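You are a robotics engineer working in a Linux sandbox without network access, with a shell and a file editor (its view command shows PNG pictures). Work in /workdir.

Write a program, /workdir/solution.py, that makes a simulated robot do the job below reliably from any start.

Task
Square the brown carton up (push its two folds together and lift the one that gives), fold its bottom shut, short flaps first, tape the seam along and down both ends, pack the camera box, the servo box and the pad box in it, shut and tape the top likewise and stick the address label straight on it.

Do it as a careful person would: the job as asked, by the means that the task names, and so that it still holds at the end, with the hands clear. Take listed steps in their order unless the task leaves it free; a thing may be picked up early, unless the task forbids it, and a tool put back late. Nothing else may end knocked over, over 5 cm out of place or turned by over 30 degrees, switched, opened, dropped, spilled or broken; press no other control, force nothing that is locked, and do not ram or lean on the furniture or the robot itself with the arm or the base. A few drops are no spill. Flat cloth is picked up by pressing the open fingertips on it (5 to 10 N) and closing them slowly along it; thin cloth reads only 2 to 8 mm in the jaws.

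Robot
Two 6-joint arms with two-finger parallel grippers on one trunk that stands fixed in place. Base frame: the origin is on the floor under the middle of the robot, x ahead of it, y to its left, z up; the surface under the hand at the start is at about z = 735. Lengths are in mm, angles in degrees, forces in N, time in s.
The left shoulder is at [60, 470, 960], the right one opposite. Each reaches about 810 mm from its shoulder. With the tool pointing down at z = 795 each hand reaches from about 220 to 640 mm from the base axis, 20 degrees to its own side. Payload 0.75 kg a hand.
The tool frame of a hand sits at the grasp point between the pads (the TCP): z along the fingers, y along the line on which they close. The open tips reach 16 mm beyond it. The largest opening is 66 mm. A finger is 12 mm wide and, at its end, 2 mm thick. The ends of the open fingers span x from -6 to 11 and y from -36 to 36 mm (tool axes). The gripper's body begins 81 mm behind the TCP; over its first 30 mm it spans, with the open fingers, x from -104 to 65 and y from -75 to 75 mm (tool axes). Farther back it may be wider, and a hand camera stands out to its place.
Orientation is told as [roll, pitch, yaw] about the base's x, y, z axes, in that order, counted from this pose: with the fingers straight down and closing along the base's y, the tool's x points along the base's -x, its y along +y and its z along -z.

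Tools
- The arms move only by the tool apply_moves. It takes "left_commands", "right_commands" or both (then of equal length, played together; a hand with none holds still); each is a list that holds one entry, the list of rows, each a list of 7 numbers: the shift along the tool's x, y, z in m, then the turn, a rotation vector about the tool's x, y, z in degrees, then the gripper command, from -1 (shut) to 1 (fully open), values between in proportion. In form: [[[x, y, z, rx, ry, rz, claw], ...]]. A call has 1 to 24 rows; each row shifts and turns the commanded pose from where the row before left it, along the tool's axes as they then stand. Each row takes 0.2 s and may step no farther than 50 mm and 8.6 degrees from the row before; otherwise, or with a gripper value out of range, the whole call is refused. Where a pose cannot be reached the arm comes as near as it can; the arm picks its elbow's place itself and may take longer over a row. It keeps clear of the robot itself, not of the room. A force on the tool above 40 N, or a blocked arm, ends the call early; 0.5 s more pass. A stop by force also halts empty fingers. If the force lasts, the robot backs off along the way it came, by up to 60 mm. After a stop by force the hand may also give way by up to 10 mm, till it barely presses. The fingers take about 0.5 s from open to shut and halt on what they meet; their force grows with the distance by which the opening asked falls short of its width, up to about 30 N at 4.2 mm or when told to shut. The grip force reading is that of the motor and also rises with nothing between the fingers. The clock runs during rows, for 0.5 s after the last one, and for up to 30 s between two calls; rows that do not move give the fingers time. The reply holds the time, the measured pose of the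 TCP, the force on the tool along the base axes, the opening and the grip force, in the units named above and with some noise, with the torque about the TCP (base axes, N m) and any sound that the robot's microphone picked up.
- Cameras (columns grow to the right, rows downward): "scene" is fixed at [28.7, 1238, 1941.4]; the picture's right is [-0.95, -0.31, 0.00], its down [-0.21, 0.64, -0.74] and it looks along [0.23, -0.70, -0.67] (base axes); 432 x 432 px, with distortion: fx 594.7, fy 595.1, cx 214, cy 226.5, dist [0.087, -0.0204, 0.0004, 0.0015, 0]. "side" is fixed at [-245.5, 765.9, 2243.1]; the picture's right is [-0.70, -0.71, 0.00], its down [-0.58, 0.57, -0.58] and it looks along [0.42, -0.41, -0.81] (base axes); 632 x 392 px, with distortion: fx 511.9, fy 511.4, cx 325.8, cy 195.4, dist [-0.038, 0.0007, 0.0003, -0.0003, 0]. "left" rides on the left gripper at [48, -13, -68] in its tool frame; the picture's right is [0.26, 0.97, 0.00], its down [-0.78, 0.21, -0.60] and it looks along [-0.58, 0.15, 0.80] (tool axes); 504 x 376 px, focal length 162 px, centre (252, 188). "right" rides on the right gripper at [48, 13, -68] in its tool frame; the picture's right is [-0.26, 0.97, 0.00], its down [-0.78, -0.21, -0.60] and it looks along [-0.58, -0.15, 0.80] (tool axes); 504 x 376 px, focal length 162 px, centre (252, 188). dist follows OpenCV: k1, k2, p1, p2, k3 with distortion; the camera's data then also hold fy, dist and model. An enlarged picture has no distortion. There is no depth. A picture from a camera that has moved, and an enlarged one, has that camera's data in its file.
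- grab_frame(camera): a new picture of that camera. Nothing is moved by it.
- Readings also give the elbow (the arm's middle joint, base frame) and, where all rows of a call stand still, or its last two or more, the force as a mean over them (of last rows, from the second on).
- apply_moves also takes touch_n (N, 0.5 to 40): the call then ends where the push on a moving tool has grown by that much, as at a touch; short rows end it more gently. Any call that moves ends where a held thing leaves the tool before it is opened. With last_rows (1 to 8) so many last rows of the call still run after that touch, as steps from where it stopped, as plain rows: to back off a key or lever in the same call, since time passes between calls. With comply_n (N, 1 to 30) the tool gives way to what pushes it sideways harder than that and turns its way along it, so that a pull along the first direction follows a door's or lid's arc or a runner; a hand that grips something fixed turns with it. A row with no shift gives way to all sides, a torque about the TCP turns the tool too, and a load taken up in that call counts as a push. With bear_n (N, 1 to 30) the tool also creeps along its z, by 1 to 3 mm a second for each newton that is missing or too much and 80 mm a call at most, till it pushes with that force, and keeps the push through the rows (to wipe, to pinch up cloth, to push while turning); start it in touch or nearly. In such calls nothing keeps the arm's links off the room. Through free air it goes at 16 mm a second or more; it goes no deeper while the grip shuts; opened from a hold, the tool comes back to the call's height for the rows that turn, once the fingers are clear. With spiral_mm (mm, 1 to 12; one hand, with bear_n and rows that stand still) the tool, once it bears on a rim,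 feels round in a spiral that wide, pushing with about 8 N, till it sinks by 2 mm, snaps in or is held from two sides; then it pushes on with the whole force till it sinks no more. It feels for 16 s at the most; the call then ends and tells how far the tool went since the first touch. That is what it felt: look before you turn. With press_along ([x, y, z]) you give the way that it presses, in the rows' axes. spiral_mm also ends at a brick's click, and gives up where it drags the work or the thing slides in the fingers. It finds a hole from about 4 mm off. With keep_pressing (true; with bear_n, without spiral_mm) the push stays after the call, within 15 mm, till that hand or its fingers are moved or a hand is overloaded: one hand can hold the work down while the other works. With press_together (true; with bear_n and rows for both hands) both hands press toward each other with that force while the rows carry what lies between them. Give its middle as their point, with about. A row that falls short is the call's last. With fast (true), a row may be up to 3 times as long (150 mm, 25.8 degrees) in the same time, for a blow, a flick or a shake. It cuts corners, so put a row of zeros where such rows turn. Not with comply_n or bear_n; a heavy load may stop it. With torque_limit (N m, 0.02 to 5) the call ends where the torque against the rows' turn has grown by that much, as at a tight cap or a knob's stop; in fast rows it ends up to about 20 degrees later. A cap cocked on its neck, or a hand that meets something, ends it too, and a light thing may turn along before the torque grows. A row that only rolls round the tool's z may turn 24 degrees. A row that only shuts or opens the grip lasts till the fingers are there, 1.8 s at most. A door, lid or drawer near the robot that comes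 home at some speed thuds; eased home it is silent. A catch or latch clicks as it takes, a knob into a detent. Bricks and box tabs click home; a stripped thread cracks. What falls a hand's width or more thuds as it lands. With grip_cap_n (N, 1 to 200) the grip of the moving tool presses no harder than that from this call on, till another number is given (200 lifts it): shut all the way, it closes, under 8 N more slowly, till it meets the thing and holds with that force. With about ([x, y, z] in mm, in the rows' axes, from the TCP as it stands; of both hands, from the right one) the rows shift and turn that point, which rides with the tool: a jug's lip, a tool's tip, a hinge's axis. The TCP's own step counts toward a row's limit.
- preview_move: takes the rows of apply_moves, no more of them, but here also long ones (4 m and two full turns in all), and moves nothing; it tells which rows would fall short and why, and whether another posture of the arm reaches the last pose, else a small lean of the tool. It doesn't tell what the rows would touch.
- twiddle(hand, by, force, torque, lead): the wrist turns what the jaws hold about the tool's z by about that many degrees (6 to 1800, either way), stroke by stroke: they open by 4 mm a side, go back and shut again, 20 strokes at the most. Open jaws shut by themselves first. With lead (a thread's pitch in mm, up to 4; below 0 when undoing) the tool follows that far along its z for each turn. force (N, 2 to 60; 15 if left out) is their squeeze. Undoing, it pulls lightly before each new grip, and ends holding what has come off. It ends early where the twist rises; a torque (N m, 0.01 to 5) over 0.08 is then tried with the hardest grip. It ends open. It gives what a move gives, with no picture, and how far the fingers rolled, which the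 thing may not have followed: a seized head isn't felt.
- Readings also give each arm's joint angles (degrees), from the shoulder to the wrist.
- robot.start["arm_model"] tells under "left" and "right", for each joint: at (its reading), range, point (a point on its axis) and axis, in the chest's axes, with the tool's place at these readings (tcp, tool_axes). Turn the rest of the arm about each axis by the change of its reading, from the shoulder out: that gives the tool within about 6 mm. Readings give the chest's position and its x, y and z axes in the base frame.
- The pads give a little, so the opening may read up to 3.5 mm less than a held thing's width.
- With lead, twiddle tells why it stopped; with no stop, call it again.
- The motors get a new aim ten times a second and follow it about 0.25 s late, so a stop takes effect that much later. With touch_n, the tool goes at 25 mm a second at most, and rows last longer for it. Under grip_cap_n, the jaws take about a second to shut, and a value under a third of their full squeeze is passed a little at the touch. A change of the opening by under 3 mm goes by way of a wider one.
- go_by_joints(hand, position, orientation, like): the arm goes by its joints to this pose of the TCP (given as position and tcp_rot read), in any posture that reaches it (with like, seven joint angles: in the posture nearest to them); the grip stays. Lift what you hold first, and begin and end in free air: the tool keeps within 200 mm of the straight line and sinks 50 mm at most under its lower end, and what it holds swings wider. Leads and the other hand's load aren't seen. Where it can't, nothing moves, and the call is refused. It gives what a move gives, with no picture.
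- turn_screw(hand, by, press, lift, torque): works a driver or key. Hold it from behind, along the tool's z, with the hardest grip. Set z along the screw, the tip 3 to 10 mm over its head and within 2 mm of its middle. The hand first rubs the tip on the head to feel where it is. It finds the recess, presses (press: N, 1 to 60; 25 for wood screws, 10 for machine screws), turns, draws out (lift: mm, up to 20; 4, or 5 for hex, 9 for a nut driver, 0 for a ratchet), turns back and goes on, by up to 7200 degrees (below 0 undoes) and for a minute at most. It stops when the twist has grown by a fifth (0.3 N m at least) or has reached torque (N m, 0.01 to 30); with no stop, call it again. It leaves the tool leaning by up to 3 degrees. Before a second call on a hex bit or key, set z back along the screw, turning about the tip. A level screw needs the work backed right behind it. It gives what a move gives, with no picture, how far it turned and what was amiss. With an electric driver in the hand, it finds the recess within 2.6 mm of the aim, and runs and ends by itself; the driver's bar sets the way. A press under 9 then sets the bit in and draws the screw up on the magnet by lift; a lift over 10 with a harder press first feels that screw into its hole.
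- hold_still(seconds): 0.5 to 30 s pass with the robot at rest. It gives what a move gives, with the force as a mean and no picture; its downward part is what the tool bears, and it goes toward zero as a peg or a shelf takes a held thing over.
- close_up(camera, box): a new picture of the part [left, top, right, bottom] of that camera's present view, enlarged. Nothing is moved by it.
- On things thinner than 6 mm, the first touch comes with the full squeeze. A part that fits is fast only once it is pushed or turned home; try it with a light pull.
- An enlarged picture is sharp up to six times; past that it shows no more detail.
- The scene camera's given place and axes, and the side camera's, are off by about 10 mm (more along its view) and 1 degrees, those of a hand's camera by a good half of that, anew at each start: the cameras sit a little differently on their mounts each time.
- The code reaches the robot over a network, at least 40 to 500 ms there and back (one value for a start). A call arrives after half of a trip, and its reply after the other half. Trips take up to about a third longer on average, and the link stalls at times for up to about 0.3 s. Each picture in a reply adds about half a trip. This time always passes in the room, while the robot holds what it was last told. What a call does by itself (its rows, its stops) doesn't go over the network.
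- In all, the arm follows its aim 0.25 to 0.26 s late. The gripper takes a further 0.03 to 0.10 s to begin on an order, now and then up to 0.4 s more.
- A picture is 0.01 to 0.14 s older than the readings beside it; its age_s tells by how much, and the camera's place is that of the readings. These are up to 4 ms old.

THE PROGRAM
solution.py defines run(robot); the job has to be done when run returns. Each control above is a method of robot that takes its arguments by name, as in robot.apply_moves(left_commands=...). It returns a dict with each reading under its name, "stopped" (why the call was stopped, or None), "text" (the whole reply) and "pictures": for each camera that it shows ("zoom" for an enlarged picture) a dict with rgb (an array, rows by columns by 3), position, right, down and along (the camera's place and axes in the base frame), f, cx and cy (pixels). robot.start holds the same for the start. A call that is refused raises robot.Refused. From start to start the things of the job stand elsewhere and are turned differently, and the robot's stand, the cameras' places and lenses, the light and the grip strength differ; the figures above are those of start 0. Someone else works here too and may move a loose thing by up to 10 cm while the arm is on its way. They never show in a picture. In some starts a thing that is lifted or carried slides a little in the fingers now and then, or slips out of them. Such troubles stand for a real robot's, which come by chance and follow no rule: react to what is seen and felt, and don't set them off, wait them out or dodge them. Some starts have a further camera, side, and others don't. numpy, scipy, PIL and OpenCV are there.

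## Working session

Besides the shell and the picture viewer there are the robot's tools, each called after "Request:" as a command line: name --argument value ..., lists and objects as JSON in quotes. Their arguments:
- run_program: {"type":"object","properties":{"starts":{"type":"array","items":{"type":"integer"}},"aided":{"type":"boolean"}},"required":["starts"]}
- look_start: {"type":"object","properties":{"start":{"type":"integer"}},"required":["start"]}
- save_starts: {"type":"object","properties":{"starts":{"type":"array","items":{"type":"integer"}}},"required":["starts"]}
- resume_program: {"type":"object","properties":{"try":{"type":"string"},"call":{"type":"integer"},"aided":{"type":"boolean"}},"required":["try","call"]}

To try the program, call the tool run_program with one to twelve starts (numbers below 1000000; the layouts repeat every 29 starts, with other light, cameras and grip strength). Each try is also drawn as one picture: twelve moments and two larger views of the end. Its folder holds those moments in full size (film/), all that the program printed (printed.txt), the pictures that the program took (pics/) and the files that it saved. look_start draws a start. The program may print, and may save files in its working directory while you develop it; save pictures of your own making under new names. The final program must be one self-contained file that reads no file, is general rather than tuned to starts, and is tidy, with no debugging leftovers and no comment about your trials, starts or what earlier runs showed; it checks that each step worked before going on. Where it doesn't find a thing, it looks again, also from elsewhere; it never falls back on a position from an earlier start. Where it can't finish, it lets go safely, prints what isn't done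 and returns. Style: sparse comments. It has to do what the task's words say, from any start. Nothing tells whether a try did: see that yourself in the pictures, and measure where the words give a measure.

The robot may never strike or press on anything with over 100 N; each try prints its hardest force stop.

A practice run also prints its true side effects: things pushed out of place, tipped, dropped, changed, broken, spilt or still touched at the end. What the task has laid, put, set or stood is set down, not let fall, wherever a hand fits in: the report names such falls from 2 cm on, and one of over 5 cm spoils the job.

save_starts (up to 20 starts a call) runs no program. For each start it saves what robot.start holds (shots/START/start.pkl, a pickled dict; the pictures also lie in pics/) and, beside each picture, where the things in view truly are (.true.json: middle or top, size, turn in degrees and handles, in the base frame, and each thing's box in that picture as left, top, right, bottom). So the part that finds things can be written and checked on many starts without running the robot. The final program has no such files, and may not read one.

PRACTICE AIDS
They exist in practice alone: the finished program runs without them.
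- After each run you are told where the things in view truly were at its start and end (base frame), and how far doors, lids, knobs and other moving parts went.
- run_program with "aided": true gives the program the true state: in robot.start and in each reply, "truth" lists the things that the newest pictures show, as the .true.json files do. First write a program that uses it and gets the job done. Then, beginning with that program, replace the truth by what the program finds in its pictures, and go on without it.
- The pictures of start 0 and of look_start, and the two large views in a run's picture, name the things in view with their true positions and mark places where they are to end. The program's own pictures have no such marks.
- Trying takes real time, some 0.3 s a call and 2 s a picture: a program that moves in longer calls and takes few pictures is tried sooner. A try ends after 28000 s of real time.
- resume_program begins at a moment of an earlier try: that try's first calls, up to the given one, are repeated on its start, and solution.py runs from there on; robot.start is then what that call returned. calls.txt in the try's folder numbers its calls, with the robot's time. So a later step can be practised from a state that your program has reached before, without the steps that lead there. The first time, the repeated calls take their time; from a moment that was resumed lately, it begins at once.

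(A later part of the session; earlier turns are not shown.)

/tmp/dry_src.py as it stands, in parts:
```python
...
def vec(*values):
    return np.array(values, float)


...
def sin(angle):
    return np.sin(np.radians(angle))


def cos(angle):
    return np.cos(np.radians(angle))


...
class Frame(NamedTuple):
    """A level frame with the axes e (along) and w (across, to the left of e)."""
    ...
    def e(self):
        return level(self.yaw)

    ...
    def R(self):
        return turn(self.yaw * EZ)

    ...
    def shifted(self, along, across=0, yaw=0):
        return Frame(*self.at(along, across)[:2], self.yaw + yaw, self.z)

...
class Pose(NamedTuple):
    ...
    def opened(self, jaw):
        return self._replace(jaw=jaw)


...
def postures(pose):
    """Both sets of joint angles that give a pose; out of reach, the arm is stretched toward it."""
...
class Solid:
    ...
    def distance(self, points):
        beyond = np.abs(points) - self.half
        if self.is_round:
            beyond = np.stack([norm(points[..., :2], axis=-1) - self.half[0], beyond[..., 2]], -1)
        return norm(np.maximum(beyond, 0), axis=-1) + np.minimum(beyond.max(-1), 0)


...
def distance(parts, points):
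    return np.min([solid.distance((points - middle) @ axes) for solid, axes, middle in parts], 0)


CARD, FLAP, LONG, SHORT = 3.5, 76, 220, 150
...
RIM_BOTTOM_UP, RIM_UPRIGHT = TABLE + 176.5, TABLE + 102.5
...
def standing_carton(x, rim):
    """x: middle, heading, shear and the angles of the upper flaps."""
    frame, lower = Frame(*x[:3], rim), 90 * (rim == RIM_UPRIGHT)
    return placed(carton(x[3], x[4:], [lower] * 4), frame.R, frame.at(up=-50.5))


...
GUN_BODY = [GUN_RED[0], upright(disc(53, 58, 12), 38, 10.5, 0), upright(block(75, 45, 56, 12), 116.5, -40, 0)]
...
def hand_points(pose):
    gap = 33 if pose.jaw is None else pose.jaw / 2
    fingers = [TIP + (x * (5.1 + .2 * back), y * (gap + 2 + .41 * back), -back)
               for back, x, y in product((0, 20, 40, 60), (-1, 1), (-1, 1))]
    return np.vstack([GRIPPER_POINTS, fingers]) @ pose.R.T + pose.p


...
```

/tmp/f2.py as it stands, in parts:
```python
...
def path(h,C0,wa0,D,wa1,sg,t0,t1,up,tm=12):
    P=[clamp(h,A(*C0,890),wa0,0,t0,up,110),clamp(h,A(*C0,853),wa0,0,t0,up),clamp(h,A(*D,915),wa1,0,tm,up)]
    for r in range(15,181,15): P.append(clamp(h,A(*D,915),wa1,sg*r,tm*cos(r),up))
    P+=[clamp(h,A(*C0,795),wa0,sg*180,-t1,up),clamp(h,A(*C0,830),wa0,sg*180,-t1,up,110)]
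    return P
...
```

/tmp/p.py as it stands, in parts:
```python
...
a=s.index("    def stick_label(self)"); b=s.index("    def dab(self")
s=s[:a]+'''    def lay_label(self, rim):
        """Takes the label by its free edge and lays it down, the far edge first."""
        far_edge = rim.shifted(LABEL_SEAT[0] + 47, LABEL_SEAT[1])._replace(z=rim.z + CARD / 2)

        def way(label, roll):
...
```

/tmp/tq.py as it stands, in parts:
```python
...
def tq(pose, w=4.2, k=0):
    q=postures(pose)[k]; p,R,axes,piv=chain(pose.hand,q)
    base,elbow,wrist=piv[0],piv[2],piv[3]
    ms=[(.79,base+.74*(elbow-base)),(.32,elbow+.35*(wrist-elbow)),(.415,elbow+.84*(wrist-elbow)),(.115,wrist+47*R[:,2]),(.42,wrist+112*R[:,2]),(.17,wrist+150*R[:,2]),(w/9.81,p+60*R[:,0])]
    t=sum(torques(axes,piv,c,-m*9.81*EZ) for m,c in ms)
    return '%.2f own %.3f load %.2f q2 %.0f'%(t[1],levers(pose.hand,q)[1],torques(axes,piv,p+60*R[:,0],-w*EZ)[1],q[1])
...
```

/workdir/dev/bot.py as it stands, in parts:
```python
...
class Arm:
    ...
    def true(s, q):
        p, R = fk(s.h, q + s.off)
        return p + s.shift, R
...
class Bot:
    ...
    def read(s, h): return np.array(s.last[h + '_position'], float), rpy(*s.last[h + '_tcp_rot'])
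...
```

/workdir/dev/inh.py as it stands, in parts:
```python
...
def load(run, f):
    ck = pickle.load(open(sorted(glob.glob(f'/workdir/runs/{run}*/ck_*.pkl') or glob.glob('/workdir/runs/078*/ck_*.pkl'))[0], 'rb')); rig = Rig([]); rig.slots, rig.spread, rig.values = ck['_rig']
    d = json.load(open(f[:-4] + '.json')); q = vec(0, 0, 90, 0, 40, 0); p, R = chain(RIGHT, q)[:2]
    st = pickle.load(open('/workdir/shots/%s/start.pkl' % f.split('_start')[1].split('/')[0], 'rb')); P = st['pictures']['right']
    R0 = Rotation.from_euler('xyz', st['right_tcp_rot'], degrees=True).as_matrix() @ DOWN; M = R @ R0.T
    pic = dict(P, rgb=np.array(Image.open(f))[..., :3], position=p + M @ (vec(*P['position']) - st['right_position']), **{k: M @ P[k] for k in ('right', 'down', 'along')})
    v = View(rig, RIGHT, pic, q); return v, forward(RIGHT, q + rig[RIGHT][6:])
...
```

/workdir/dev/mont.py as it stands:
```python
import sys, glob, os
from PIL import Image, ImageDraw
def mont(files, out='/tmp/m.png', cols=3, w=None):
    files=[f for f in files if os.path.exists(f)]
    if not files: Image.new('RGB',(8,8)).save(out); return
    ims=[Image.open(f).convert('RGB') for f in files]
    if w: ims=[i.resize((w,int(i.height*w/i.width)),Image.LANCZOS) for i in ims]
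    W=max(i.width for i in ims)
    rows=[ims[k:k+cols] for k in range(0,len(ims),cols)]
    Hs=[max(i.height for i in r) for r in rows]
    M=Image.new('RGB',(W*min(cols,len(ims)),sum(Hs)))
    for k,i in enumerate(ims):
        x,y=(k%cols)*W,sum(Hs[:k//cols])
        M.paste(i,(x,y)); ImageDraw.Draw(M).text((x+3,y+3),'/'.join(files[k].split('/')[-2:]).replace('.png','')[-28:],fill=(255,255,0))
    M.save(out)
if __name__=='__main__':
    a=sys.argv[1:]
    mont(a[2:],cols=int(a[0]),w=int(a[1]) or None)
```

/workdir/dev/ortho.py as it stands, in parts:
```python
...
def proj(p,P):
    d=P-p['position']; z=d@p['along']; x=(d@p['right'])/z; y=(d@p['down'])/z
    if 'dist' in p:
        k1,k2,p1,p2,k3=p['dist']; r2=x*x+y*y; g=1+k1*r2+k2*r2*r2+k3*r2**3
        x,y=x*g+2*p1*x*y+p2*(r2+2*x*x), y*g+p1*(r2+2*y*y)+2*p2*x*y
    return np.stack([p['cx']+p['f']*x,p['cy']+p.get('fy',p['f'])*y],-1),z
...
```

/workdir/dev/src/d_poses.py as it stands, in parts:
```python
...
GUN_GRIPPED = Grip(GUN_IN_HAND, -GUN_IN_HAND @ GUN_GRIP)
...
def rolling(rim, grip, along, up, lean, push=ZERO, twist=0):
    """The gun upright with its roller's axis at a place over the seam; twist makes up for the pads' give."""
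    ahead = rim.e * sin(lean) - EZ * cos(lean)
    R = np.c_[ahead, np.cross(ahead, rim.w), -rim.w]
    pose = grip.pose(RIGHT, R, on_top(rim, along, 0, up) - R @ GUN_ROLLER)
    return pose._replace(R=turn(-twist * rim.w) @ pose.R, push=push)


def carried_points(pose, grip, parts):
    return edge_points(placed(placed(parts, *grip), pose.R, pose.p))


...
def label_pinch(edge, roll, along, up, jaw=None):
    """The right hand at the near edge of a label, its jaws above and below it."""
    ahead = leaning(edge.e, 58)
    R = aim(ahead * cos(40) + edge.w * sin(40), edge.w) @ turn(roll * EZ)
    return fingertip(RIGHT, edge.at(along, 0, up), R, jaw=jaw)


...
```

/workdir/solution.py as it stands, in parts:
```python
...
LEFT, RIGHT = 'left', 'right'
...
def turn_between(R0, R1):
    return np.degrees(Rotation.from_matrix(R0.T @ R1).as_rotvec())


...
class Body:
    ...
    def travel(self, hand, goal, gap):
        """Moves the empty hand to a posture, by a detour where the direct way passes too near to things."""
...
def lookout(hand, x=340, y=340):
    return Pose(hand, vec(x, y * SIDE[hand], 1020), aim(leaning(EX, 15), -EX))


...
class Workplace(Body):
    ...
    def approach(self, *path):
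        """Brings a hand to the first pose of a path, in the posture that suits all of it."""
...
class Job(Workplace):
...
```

```bash
cd /workdir; for s in 0 1 3 4; do ls -l --time-style=+%T runs/084_start$s/ck_01.pkl runs/084_start$s/ck_08.pkl runs/084_start$s/log.txt runs/084_start$s/film.png | awk '{printf "%s ", $6}'; ls runs/084_start$s/pics/*.png | wc -l; done; head -5 runs/084_start0/calls.txt; W=200 dev/L 084_start0 5 5 a | cut -c1-170
```

```text
06:00:40 06:10:48 00:00:00 06:28:01 220
06:00:49 06:09:36 00:00:00 06:12:52 127
06:00:41 06:09:10 00:00:00 06:25:24 227
06:00:35 06:09:14 00:00:00 06:15:09 149
1 1.3 s go_by_joints
2 3.6 s go_by_joints
3 3.8 s grab_frame
4 4.1 s grab_frame
5 4.3 s close_up
## 084_start0/log.txt
===== 5 fold the short bottom flaps, call 191, 282s, cpu 37
  . 192 285s a  l [ 330  320 1040] e[-1.   0.9 -0.2] r0.4 F[2 1 0] o0.0   
  . 193 287s g  l [ 382  190 1018] e[-0.1  0.6  0.3] r0.3 F[-3  2 -1] o0.0   
  . 194 289s a  r [ 330 -320 1040] e[-1.9 -0.3  0.6] r0.3 F[3 0 0] o0.0   
  . 195 291s g  r [ 387 -130 1018] e[ 0.1 -0.1 -0.4] r0.2 F[-4 -3 -1] o0.0   
  . 196 293s a  l [383 154 915] e[ 1.3 -0.6  0.1] r0.2 F[-4  2  0] o0.0 r [ 387 -118  978] e[-0.6  0.6 -1. ] r0.2 F[1 0 2] o0.0   
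  . 197 296s a  r [386 -52 924] e[2.  2.3 8.7] r1.2 F[3 3 8] o0.0   
  . 198 299s a  l [382 178 983] e[0.2 0.2 0.2] r0.3 F[ 1  0 -3] o0.0 r [ 387 -118  993] e[ 1.4 -0.3  1.9] r0.3 F[5 4 1] o0.0   
  . 199 301s a  l [382 178 978] e[-0.4  1.  -0.4] r0.4 F[0 0 1] o0.0 r [386 -94 915] e[-0.2 -1.3 -0.5] r0.3 F[-4 -4  0] o0.0   
  . 200 304s a  l [383 112 924] e[ 2.  -3.3  6.7] r1.5 F[ 1 -2  8] o0.0   
  . 201 307s a  l [382 178 993] e[-1.5  1.7 -1.4] r0.2 F[ 5 -3  0] o0.0 r [ 387 -118  983] e[ 0.3 -0.3  1.1] r0.3 F[-1 -1 -4] o0.0   
  . 202 309s a  l [383 112 924] e[ 0.3 -2.8  6.8] r1.3 F[1 0 8] o0.0 r [386 -52 924] e[-0.1  3.9  9.1] r1.1 F[2 4 6] o0.0   
  . 203 312s a  l [383 133 882] e[ -0.2 -13.5  15.6] r2.9 F[  3 -12  18] o0.0 r [386 -73 882] e[-1.8  8.7 13.2] r1.8 F[ 5 12  3] o0.0   
  . 205 323s a  l [ 383  125 1019] e[ 0.4 -0.1 -1. ] r0.3 F[ 1 -1 -2] o0.0 r [ 386  -65 1019] e[ 1.7 -2.3  1.2] r0.4 F[-1  0 -2] o0.0   
  . 206 325s g  l [ 330  320 1040] e[0.7 0.  0.3] r0.1 F[4 1 0] o0.0   
  . 207 327s a  l [ 330  320 1040] e[0.8 0.7 0.6] r0.5 F[4 0 1] o65.8   
  . 208 329s g  r [ 330 -320 1040] e[0.5 0.1 1.2] r0.3 F[4 1 1] o0.0   
  . 209 331s a  r [ 330 -320 1040] e[ 0.5 -0.4  1.3] r0.6 F[1 0 0] o65.9   
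     fit [381.   32.9 -88.1  89.4  -0.   83.2  -1.1  85.8] [68 74 38 78]
     fit [381.4  32.7 -88.2  89.3  -0.1  31.7  -1.6  85.7] [68 75 39 78]
     fit [381.1  33.  -88.   89.5   0.5  82.8  -1.   15. ] [67 67 41 75]
     fit [381.6  32.8 -88.   89.5  -0.2 -13.9  -1.6  -2.1] [60 70 35 60]
   locate (381 33 -88.2) [-0.1 31.7 -1.6 85.7] TRUE (379 29 -88) z861 lB=86 lW=89 rB=86
   TROUBLE a short flap still stands ['fold_short_flaps:1494']
  . 214 334s a  l [ 329  339 1101] e[-1.8  0.5  2. ] r0.3 F[ 1  0 -2] o65.8   
  . 215 336s g  l [ 330  320 1040] e[ 0.4 -0.1  1.1] r0.4 F[0 1 2] o65.8   
  . 216 337s a  r [ 329 -339 1101] e[ 0.4  0.6 -1.2] r0.1 F[ 0  0 -3] o65.9   
  . 217 338s g  r [ 330 -320 1040] e[ 0.3 -0.1  1.6] r0.3 F[0 0 1] o65.9   
  . 218 340s a  l [ 330  320 1040] e[-0.  -0.4 -0.5] r0.3 F[0 0 1] o0.0   
  . 219 342s g  l [ 379  192 1018] e[-0.   0.6  0.5] r0.2 F[-3  2 -1] o0.0   
  . 220 343s a  r [ 330 -320 1040] e[-0.4  0.3 -0.9] r0.2 F[1 0 2] o0.0   
  . 221 345s g  r [ 389 -127 1018] e[ 0.  -0.4 -0.6] r0.4 F[-4 -3 -1] o0.0   
  . 222 348s a  l [380 156 915] e[ 0.   1.2 -0.4] r0.4 F[-3  3  0] o0.0 r [ 389 -115  978] e[-0.9  1.8  0.7] r0.2 F[1 0 3] o0.0   
  . 223 351s a  r [386 -49 924] e[ 0.6 -0.4 -0. ] r0.2 F[1 2 3] o0.0   
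  . 224 353s a  l [379 180 983] e[ 0.   0.  -0.8] r0.5 F[ 0 -1 -2] o0.0 r [ 389 -115  993] e[ 0.1 -0.6  0.2] r0.4 F[5 4 1] o0.0   
  . 225 356s a  l [379 180 978] e[ 0.2 -0.9 -0.6] r0.3 F[0 0 2] o0.0 r [388 -91 915] e[ 0.  -0.9 -0.1] r0.1 F[-5 -4 -1] o0.0   
  . 226 359s a  l [381 115 924] e[ 0.3 -0.5 -1. ] r0.3 F[1 0 4] o0.0   
  . 227 361s a  l [379 180 993] e[-0.8 -1.1  0.2] r0.1 F[ 4 -4  0] o0.0 r [ 389 -115  983] e[ 0.8  0.  -0.1] r0.2 F[ 0  1 -3] o0.0   
  . 228 364s a  l [381 115 924] e[-0.9  0.8  1.9] r0.4 F[1 0 4] o0.0 r [386 -49 924] e[-0.3  0.   1.7] r0.2 F[1 2 3] o0.0   
  . 229 366s a  l [381 136 882] e[ -0.9 -13.1  13.9] r2.8 F[  4 -14  16] o0.0 r [387 -70 882] e[-1.9  9.6 13.9] r2.3 F[ 6 14  5] o0.0   
  . 231 377s a  l [ 381  128 1019] e[0.2 2.9 1.9] r0.3 F[ 0 -1 -2] o0.0 r [ 387  -62 1019] e[ 1.4 -0.9  2.6] r0.6 F[ 0 -1 -2] o0.0   
  . 232 379s g  l [ 330  320 1040] e[ 0.3 -0.   0.3] r0.1 F[3 0 1] o0.0   
  . 233 381s a  l [ 330  320 1040] e[-0.2  0.8  0.3] r0.3 F[ 2  0 -1] o65.8   
  . 234 383s g  r [ 330 -320 1040] e[0.3 0.4 0.6] r0.4 F[4 0 2] o0.0   
  . 235 385s a  r [ 330 -320 1040] e[ 0.2 -0.4  0.4] r0.3 F[4 0 1] o66.0   
     fit [378.7  33.5 -87.7  89.4   0.   82.9  -1.3  85.7] [66 72 37 78]
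     fit [379.1  33.2 -87.8  89.5  -0.   31.8  -1.6  85.7] [66 72 35 80]
     fit [378.8  33.8 -87.6  89.4   0.5  81.8  -1.3  15. ] [66 65 39 77]
     fit [379.2  33.3 -87.8  89.5  -0.   31.8  -1.6  86.1] [67 72 34 78]
   locate (379 33 -87.8) [-0.  31.8 -1.6 85.7] TRUE (377 29 -88) z861 lB=86 lW=89 rB=86
   TROUBLE a short flap still stands ['fold_short_flaps:1494']
  . 240 389s a  l [ 329  339 1101] e[-1.9  0.3 -0. ] r0.2 F[ 0  0 -2] o65.8   
  . 241 390s g  l [ 330  320 1040] e[0.2 0.2 1.5] r0.5 F[0 1 2] o65.8   
  . 242 391s a  r [ 329 -339 1101] e[-1. -1. -0.] r0.2 F[ 0  1 -3] o66.0   
  . 243 392s g  r [ 330 -320 1040] e[0.  0.2 2.2] r0.5 F[ 1 -1  2] o66.0   
  . 244 394s a  l [ 330  320 1040] e[-0.4 -0.8 -0.8] r0.4 F[0 1 3] o0.1   
  . 245 396s g  l [ 375  193 1018] e[0.4 0.8 0.2] r0.2 F[-3  2 -1] o0.1   
  . 246 398s a  r [ 330 -320 1040] e[-0.   1.1 -0.8] r0.4 F[-2  0  1] o0.0   
  . 247 400s g  r [ 388 -126 1018] e[ 0.2 -1.  -0.5] r0.3 F[-4 -4 -2] o0.0   
  . 248 402s a  l [377 157 915] e[-0.1  2.4  0. ] r0.2 F[-3  2  0] o0.1 r [ 387 -114  978] e[-1.   0.5 -1.2] r0.2 F[1 0 2] o0.0   
  . 249 406s a  r [385 -49 924] e[-0.5  0.3  2.2] r0.2 F[1 1 3] o0.0   
  . 250 408s a  l [376 181 983] e[1.3 1.6 0.4] r0.4 F[ 0  0 -2] o0.1 r [ 387 -114  993] e[ 0.  -0.7  2. ] r0.4 F[5 4 1] o0.0   
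  . 251 410s a  l [376 181 978] e[2.5 1.2 0.5] r0.5 F[0 0 3] o0.1 r [386 -90 915] e[-0.6 -1.2 -0.9] r0.4 F[-4 -3 -1] o0.0   
  . 252 413s a  l [378 115 924] e[-0.5 -0.3  0.5] r0.3 F[0 1 3] o0.1   
  . 253 416s a  l [376 181 993] e[-1.3  0.3 -0.2] r0.2 F[ 4 -3  1] o0.1 r [ 387 -114  983] e[ 3.  -0.3  1.6] r0.2 F[ 0  0 -2] o0.0   
  . 254 418s a  l [378 115 924] e[-0.4 -0.4  0.7] r0.3 F[ 1 -1  3] o0.1 r [385 -49 924] e[-0.1  0.6  0.2] r0.5 F[1 2 3] o0.0   
  . 255 421s a  l [378 136 882] e[ -0.9 -13.3  12.3] r2.8 F[  4 -13  16] o0.1 r [386 -70 882] e[-2.5 10.9 13.8] r2.1 F[ 5 15  5] o0.0   
  . 257 432s a  l [ 378  128 1019] e[1.2 1.  1.6] r0.4 F[ 0 -1 -3] o0.1 r [ 385  -62 1019] e[ 0.2 -0.5  1. ] r0.4 F[ 0 -1 -3] o0.0   
  . 258 434s g  l [ 330  320 1040] e[ 0.4 -0.1  0.1] r0.2 F[3 0 1] o0.1   
  . 259 436s a  l [ 330  320 1040] e[0.1 0.  0.4] r0.4 F[ 3  0 -1] o66.1   
  . 260 438s g  r [ 330 -320 1040] e[ 0.3 -0.   0.6] r0.1 F[4 0 2] o0.0   
  . 261 440s a  r [ 330 -320 1040] e[-0.  -0.5  0.2] r0.5 F[ 2  0 -1] o65.7   
     fit [378.1  35.3 -87.7  90.1  -0.2  82.7  -1.3  85.8] [68 68 32 78]
     fit [378.3  34.8 -87.7  90.1  -0.1  32.2  -1.5  85.8] [67 68 35 77]
     fit [377.9  35.6 -87.5  90.1   0.6  82.6  -1.3  15.6] [69 62 37 78]
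     fit [378.3  34.8 -87.7  90.1  -0.1  32.3  -1.6  85.5] [67 68 33 76]
   locate (378 35 -87.7) [-0.2 82.7 -1.3 85.8] TRUE (376 32 -88) z861 lB=86 lW=89 rB=86
```

```bash
cd /workdir; cat > /tmp/t2.py <<'E'
exec(open('/tmp/tq.py').read().split("if __name__")[0])
np.set_printoptions(precision=0,suppress=True)
rim=Frame(381,5,-33.9,RIM_UPRIGHT); far=rim.shifted(47,-32)._replace(z=rim.z+CARD/2)
for roll in (0,180):
  for at in ((-62,130),(-81,11),(-103,11),(-128,15),(-150,80)):
    p=label_pinch(far,roll,*at); print(roll,at,p.p.round(),(p.p-200*p.R[:,2]).round(),postures(p))
rim=Frame(381,13,-35,RIM_UPRIGHT)
for at in ((-125,-46,62),(-125,-46,55),(-132,-46,62),(-145,-45,50),(-160,-45,38),(-175,-45,28),(-190,-45,20),(-205,-45,12),(-220,-45,6),(-235,-45,0)):
    p=rolling(rim,GUN_GRIPPED,*at); pts=np.vstack([carried_points(p,GUN_GRIPPED,GUN_BODY[:2]),hand_points(p.opened(20))])
    print(at,p.p.round(),tq(p), distance(standing_carton(vec(*rim[:3],90,90,90,90,90),rim.z),pts).min().round(), postures(p))
E
python3 /tmp/t2.py; grep -rh "out of reach" runs/0[0-7]*/log.txt runs/0[0-7]*/printed.txt 2>/dev/null | cut -c1-260 | sort | uniq | head
```

```text
0 (-62, 130) [336. -18. 975.] [ 157.  -53. 1056.] [array([  77.,   23.,   98.,  -80.,   58., -135.]), array([ 77.,  23.,  98., 100., -58.,  45.])]
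0 (-81, 11) [321.  -8. 856.] [141. -42. 937.] [array([  79.,   38.,   99.,  -88.,   58., -116.]), array([ 79.,  38.,  99.,  92., -58.,  64.])]
0 (-103, 11) [302.   5. 856.] [123. -30. 937.] [array([  82.,   40.,   97.,  -86.,   60., -117.]), array([ 82.,  40.,  97.,  94., -60.,  63.])]
0 (-128, 15) [282.  19. 860.] [102. -16. 941.] [array([  85.,   41.,   93.,  -82.,   62., -119.]), array([ 85.,  41.,  93.,  98., -62.,  61.])]
0 (-150, 80) [263.  31. 925.] [  84.   -3. 1006.] [array([  87.,   34.,   90.,  -76.,   66., -130.]), array([ 87.,  34.,  90., 104., -66.,  50.])]
180 (-62, 130) [336. -14. 977.] [ 157.  -48. 1058.] [array([ 77.,  24.,  97., -79.,  58.,  44.]), array([  77.,   24.,   97.,  101.,  -58., -136.])]
180 (-81, 11) [321.  -3. 858.] [141. -37. 939.] [array([ 79.,  39.,  98., -88.,  58.,  63.]), array([  79.,   39.,   98.,   92.,  -58., -117.])]
180 (-103, 11) [302.   9. 858.] [123. -25. 939.] [array([ 82.,  40.,  95., -85.,  60.,  62.]), array([  82.,   40.,   95.,   95.,  -60., -118.])]
180 (-128, 15) [281.  23. 862.] [102. -11. 943.] [array([ 85.,  41.,  92., -82.,  63.,  60.]), array([  85.,   41.,   92.,   98.,  -63., -120.])]
180 (-150, 80) [263.  35. 927.] [  84.    1. 1008.] [array([ 87.,  35.,  88., -76.,  66.,  49.]), array([  87.,   35.,   88.,  104.,  -66., -131.])]
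(-125, -46, 62) [163. 166. 905.] 10.74 own 1.291 load 2.53 q2 47 44.0 [array([  91.,   47.,   88., -134.,   56.,   88.]), array([ 91.,  47.,  88.,  46., -56., -92.])]
(-125, -46, 55) [175. 157. 921.] 10.56 own 1.265 load 2.52 q2 44 39.0 [array([  90.,   44.,   91., -135.,   55.,   95.]), array([ 90.,  44.,  91.,  45., -55., -85.])]
(-132, -46, 62) [157. 170. 905.] 10.81 own 1.300 load 2.54 q2 48 50.0 [array([  92.,   48.,   87., -133.,   55.,   87.]), array([ 92.,  48.,  87.,  47., -55., -93.])]
(-145, -45, 50) [168. 162. 933.] 10.61 own 1.271 load 2.53 q2 43 50.0 [array([  91.,   43.,   90., -133.,   54.,   98.]), array([ 91.,  43.,  90.,  47., -54., -82.])]
(-160, -45, 38) [182. 153. 954.] 10.40 own 1.240 load 2.54 q2 39 48.0 [array([  89.,   39.,   93., -135.,   52.,  110.]), array([ 89.,  39.,  93.,  45., -52., -70.])]
(-175, -45, 28) [193. 145. 966.] 10.25 own 1.216 load 2.54 q2 37 45.0 [array([  88.,   37.,   95., -136.,   51.,  121.]), array([ 88.,  37.,  95.,  44., -51., -59.])]
(-190, -45, 20) [201. 139. 972.] 10.16 own 1.201 load 2.54 q2 35 43.0 [array([  87.,   35.,   96., -137.,   50.,  129.]), array([ 87.,  35.,  96.,  43., -50., -51.])]
(-205, -45, 12) [209. 133. 974.] 10.09 own 1.187 load 2.55 q2 34 39.0 [array([  86.,   34.,   98., -139.,   50.,  139.]), array([ 86.,  34.,  98.,  41., -50., -41.])]
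(-220, -45, 6) [212. 131. 974.] 10.07 own 1.182 load 2.56 q2 34 38.0 [array([  85.,   34.,   98., -139.,   50.,  145.]), array([ 85.,  34.,  98.,  41., -50., -35.])]
(-235, -45, 0) [215. 129. 971.] 10.06 own 1.179 load 2.57 q2 34 36.0 [array([  85.,   34.,   99., -140.,   50.,  152.]), array([ 85.,  34.,  99.,  40., -50., -28.])]
far 31.3 [631.2, -399.7, 944.4] [-0.1, 0.3, -0.2] [-4.2, -0.7, -0.5] 0.0 (['right hand out of reach, approached as far as the arm can: row 11 (row 11: the arm is stretched; short by 31.0 mm and 0.0 degrees)', 'stops so far: 2, the hardest at 48 N'], None)
```

```bash
cd /workdir; cat dev/src/[a-f]_*.py > solution.py; cat >> solution.py <<'E'
def run(robot):
    b = Job(robot)
    b.approach(lookout(LEFT, 300, 500))
    def prev(tag, poses):
        was, rows = b.arms[RIGHT].command, []
        for to in poses:
            rows.append([*(was.R.T @ (to.p - was.p) / 1000).tolist(), *turn_between(was.R, to.R).tolist(), -1]); was = to
        t = robot.preview_move(right_commands=[rows])['text']
        print(tag, t[:420].replace('\n', ' | '))
    rim = Frame(381, 5, -34, RIM_UPRIGHT); far = rim.shifted(47, -32)._replace(z=rim.z + CARD / 2)
    for roll in (0, 180):
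        for k in (0, 1):
            b.travel(RIGHT, postures(label_pinch(far, roll, -62, 200))[k], b.bench.gap)
            prev(f'label {roll} {k}', [label_pinch(far, roll, -60 - 10 * i, 11) for i in range(14)])
    b.travel(RIGHT, postures(rolling(rim, GUN_GRIPPED, 0, 120, 12))[0], b.bench.gap)
    for x, y in (380, 0), (360, -10), (340, -20), (360, -50):
        rim = Frame(x, y, -30, RIM_UPRIGHT)
        prev(f'near {x} {y}', [rolling(rim, GUN_GRIPPED, -128, 14 - 10 * i, 62) for i in range(14)])
E
python3 -m py_compile solution.py
```

```text
(no output)
```

Request:
run_program --starts '[0]' --aided true

```text
start 0: the program ran to its end; ended at 34 s after 23 calls; force stops 0; side effects: none; picture: runs/085_start0/film.png
truly, at the start (base frame, mm): brown carton middle [361.0, 96.0, 737.0], turned -94.0 degrees; camera box middle [613.0, 236.0, 752.0], turned 89.0 degrees; brown carton inside top [317.0, 99.0, 813.0], turned -94.0 degrees; servo box middle [523.0, 282.0, 755.0], turned -104.0 degrees; pad box middle [439.0, 391.0, 751.0], turned 6.0 degrees; address label middle [498.0, -450.0, 810.0], turned -100.0 degrees; ball of twine middle [435.0, 520.0, 770.0], turned -90.0 degrees; brown carton back bottom flap middle [261.0, -47.0, 746.0], turned to 0.0 degrees (shut 90.0, open 0.0); brown carton back wall middle [350.0, -54.0, 746.0], turned to 178.0 degrees (shut 90.0, open 0.0); brown carton left wall middle [364.0, 131.0, 743.0], turned to 2.0 degrees (shut 90.0, open 0.0); brown carton left top flap middle [449.0, 124.0, 743.0], turned to 0.0 degrees (shut 90.0, open 0.0); brown carton back top flap middle [438.0, -61.0, 746.0], turned to 0.0 degrees (shut 90.0, open 0.0); brown carton front bottom flap middle [273.0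, 103.0, 737.0], turned to 0.0 degrees (shut 90.0, open 0.0); brown carton left bottom flap middle [279.0, 137.0, 743.0], turned to 0.0 degrees (shut 90.0, open 0.0); brown carton front top flap middle [450.0, 89.0, 737.0], turned to 0.0 degrees (shut 90.0, open 0.0); red tape gun middle [433.0, -275.0, 764.0], turned -5.0 degrees
truly, at the end (base frame, mm): brown carton middle [361.0, 96.0, 737.0], turned -94.0 degrees; camera box middle [613.0, 236.0, 752.0], turned 89.0 degrees; brown carton inside top [317.0, 99.0, 813.0], turned -94.0 degrees; servo box middle [523.0, 282.0, 755.0], turned -104.0 degrees; pad box middle [439.0, 391.0, 751.0], turned 6.0 degrees; address label middle [498.0, -450.0, 810.0], turned -100.0 degrees; ball of twine middle [435.0, 520.0, 770.0], turned -90.0 degrees; brown carton back wall middle [350.0, -54.0, 746.0], turned to 178.0 degrees (shut 90.0, open 0.0); brown carton back top flap middle [438.0, -61.0, 746.0], turned to 0.0 degrees (shut 90.0, open 0.0); brown carton back bottom flap middle [261.0, -47.0, 746.0], turned to 0.0 degrees (shut 90.0, open 0.0); brown carton front top flap middle [450.0, 89.0, 737.0], turned to 0.0 degrees (shut 90.0, open 0.0); brown carton left wall middle [364.0, 131.0, 743.0], turned to 2.0 degrees (shut 90.0, open 0.0); brown carton left top flap middle [449.0, 124.0, 743.0], turned to 0.0 degrees (shut 90.0, open 0.0); brown carton front bottom flap middle [273.0, 103.0, 737.0], turned to 0.0 degrees (shut 90.0, open 0.0); brown carton left bottom flap middle [279.0, 137.0, 743.0], turned to 0.0 degrees (shut 90.0, open 0.0)
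truly, parts that move: brown carton back bottom flap turns from 90 (shut) to 0 (open) degrees: 0 at the start, 0 to 0 on the way, 0 at the end; brown carton back wall turns from 90 (shut) to 0 (open) degrees: 178 at the start, 178 to 178 on the way, 178 at the end; brown carton left wall turns from 90 (shut) to 0 (open) degrees: 2 at the start, 2 to 2 on the way, 2 at the end; brown carton left top flap turns from 90 (shut) to 0 (open) degrees: 0 at the start, 0 to 0 on the way, 0 at the end; brown carton back top flap turns from 90 (shut) to 0 (open) degrees: 0 at the start, 0 to 0 on the way, 0 at the end; brown carton front bottom flap turns from 90 (shut) to 0 (open) degrees: 0 at the start, 0 to 0 on the way, 0 at the end; brown carton left bottom flap turns from 90 (shut) to 0 (open) degrees: 0 at the start, 0 to 0 on the way, 0 at the end; brown carton front top flap turns from 90 (shut) to 0 (open) degrees: 0 at the start, 0 to 0 on the way, 0 at the end
label 0 0 right hand would fall short: row 7, 8, 9, 10, 11, 12, 13, 14 (row 7: the arm would meet the robot's body; short by 12.0 mm and 0.0 degrees; no clear posture reaches the last pose from here; it does with the tool turned by [-1.0, 28.0, 10.0] degrees about the base axes)
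label 0 1 right hand would fall short: row 7, 8, 9, 10, 11, 12, 13, 14 (row 7: the arm would meet the robot's body; short by 12.0 mm and 0.0 degrees; no clear posture reaches the last pose from here; it does with the tool turned by [-1.0, 28.0, 10.0] degrees about the base axes)
label 180 0 right hand would fall short: row 7, 8, 9, 10, 11, 12, 13, 14 (row 7: the arm would meet the robot's body; short by 12.0 mm and 0.0 degrees; no clear posture reaches the last pose from here; it does with the tool turned by [-10.0, 26.0, -11.0] degrees about the base axes)
label 180 1 right hand would fall short: row 7, 8, 9, 10, 11, 12, 13, 14 (row 7: the arm would meet the robot's body; short by 12.0 mm and 0.0 degrees; no clear posture reaches the last pose from here; it does with the tool turned by [-10.0, 26.0, -11.0] degrees about the base axes)
near 380 0 right hand would fall short: row 7, 8, 9, 10, 11, 12, 13, 14 (row 7: the arm would meet the robot's body; short by 5.0 mm and 0.0 degrees; no clear posture reaches the last pose from here)
near 360 -10 right hand would fall short: row 7, 8, 9, 10, 11, 12, 13, 14 (row 7: the arm would meet the robot's body; short by 5.0 mm and 0.0 degrees; no clear posture reaches the last pose from here)
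near 340 -20 right hand would fall short: row 7, 8, 9, 10, 11, 12, 13, 14 (row 7: the arm would meet the robot's body; short by 5.0 mm and 0.0 degrees; no clear posture reaches the last pose from here)
near 360 -50 right hand would fall short: row 7, 8, 9, 10, 11, 12, 13, 14 (row 7: the arm would meet the robot's body; short by 6.0 mm and 0.0 degrees; no clear posture reaches the last pose from here)
```

```bash
cd /workdir; ls *.png *.jpg /tmp/*gun* dev/*.png 2>/dev/null | head; ls runs/084_start3/ | tr '\n' ' '; cat dev/ortho.py | head -30
```

```text
calls.txt ck_01.pkl ck_02.pkl ck_03.pkl ck_04.pkl ck_05.pkl ck_06.pkl ck_07.pkl ck_08.pkl ck_09.pkl ck_10.pkl ck_11.pkl ck_12.pkl ck_13.pkl ck_14.pkl ck_15.pkl ck_16.pkl ck_17.pkl ck_18.pkl ck_19.pkl film film.png log.txt pics printed.txt solution.py v0080_cal.jpg v0084_camera_box.jpg v0084_label.jpg v0084_tape_gun.jpg v0087_pad_box.jpg v0087_servo_box.jpg v0092_camera_box.jpg v0100_camera_box.jpg v0115_carton.jpg v0126_carton.jpg v0131_pad_box.jpg v0139_pad_box.jpg v0144_servo_box.jpg v0152_servo_box.jpg v0159_carton.jpg v0170_carton.jpg v0177_carton.jpg v0195_lying.jpg v0217_lying.jpg v0221_lying.jpg v0237_carton.jpg v0259_carton.jpg v0273_carton.jpg v0291_carton.jpg v0295_carton.jpg v0301_tape_gun.jpg v0312_inhand.jpg v0318_inhand.jpg v0329_inhand.jpg v0343_inhand.jpg v0347_inhand.jpg v0360_carton.jpg v0379_carton.jpg v0399_carton.jpg v0403_carton.jpg v0406_camera_box.jpg v0411_camera_box.jpg v0417_inhand.jpg v0425_end12.jpg v0429_carton.jpg v0432_servo_box.jpg v0437_servo_box.jpg v0444_inhand.jpg v0452_end13.jpg v0456_carton.jpg v0459_pad_box.jpg v0465_pad_box.jpg v0471_inhand.jpg v0479_end14.jpg v0503_carton.jpg v0523_carton.jpg v0527_carton.jpg v0533_tape_gun.jpg v0544_inhand.jpg v0550_inhand.jpg v0561_inhand.jpg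 v0575_inhand.jpg v0579_inhand.jpg v0592_carton.jpg v0596_carton.jpg v0600_label.jpg v0603_label.jpg v0609_label.jpg v0629_label.jpg v0648_label.jpg import numpy as np, cv2, pickle
def proj(p,P):
    d=P-p['position']; z=d@p['along']; x=(d@p['right'])/z; y=(d@p['down'])/z
    if 'dist' in p:
        k1,k2,p1,p2,k3=p['dist']; r2=x*x+y*y; g=1+k1*r2+k2*r2*r2+k3*r2**3
        x,y=x*g+2*p1*x*y+p2*(r2+2*x*x), y*g+p1*(r2+2*y*y)+2*p2*x*y
    return np.stack([p['cx']+p['f']*x,p['cy']+p.get('fy',p['f'])*y],-1),z
def ortho(p,z=735,x0=100,x1=950,y0=-700,y1=750,s=3):
    X,Y=np.meshgrid(np.arange(x1,x0,-s),np.arange(y1,y0,-s),indexing='ij')
    uv,zz=proj(p,np.stack([X,Y,X*0+z],-1).astype(float))
    uv[zz<1]=-1
    im=cv2.remap(p['rgb'],uv[...,0].astype('f4'),uv[...,1].astype('f4'),cv2.INTER_LINEAR)
    for x in range(200,x1,100): cv2.line(im,(0,int((x1-x)/s)),(8,int((x1-x)/s)),(255,255,0)); cv2.putText(im,str(x),(10,int((x1-x)/s)+4),0,.3,(255,255,0))
    for y in range(-600,y1,200): cv2.putText(im,'|'+str(y),(int((y1-y)/s),im.shape[0]-3),0,.3,(255,255,0))
    return im
if __name__=='__main__':
    ims=[]
    for i in range(9):
        s=pickle.load(open(f'shots/{i}/start.pkl','rb'))
        ims.append(ortho(s['pictures']['side']))
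    cv2.imwrite('/tmp/m.png',np.vstack([np.hstack(ims[k:k+3]) for k in (0,3,6)])[...,::-1])
```

```bash
cd /workdir; python3 - <<'E'
import pickle,sys,numpy as np,cv2,glob,json
sys.path.insert(0,'dev')
from ortho import proj
ims=[]
for n in (0,3):
  s=pickle.load(open(f'shots/{n}/start.pkl','rb'))
  T={t['name']:t for f in glob.glob(f'shots/{n}/pics/*.true.json') for t in json.load(open(f))['things']}['red tape gun']
  c=np.array(T['centre']); a=np.radians(T['yaw']); e=np.array([np.cos(a),np.sin(a),0]); w=np.array([-e[1],e[0],0])
  X,Y=np.meshgrid(np.arange(-60,200,.5),np.arange(90,-100,-.5))
  for cam in ('right',):
    p=s['pictures'][cam]; uv,z=proj(p,c+X[...,None]*e+Y[...,None]*w+np.array([0,0,20]))
    ims.append(cv2.remap(p['rgb'],uv[...,0].astype('f4'),uv[...,1].astype('f4'),cv2.INTER_CUBIC))
cv2.imwrite('/tmp/a.png',np.hstack(ims)[...,::-1])
E
python3 dev/mont.py 1 1500 runs/084_start3/v0301_tape_gun.jpg runs/084_start3/v0343_inhand.jpg runs/084_start3/v0360_carton.jpg
```

```text
(no output)
```

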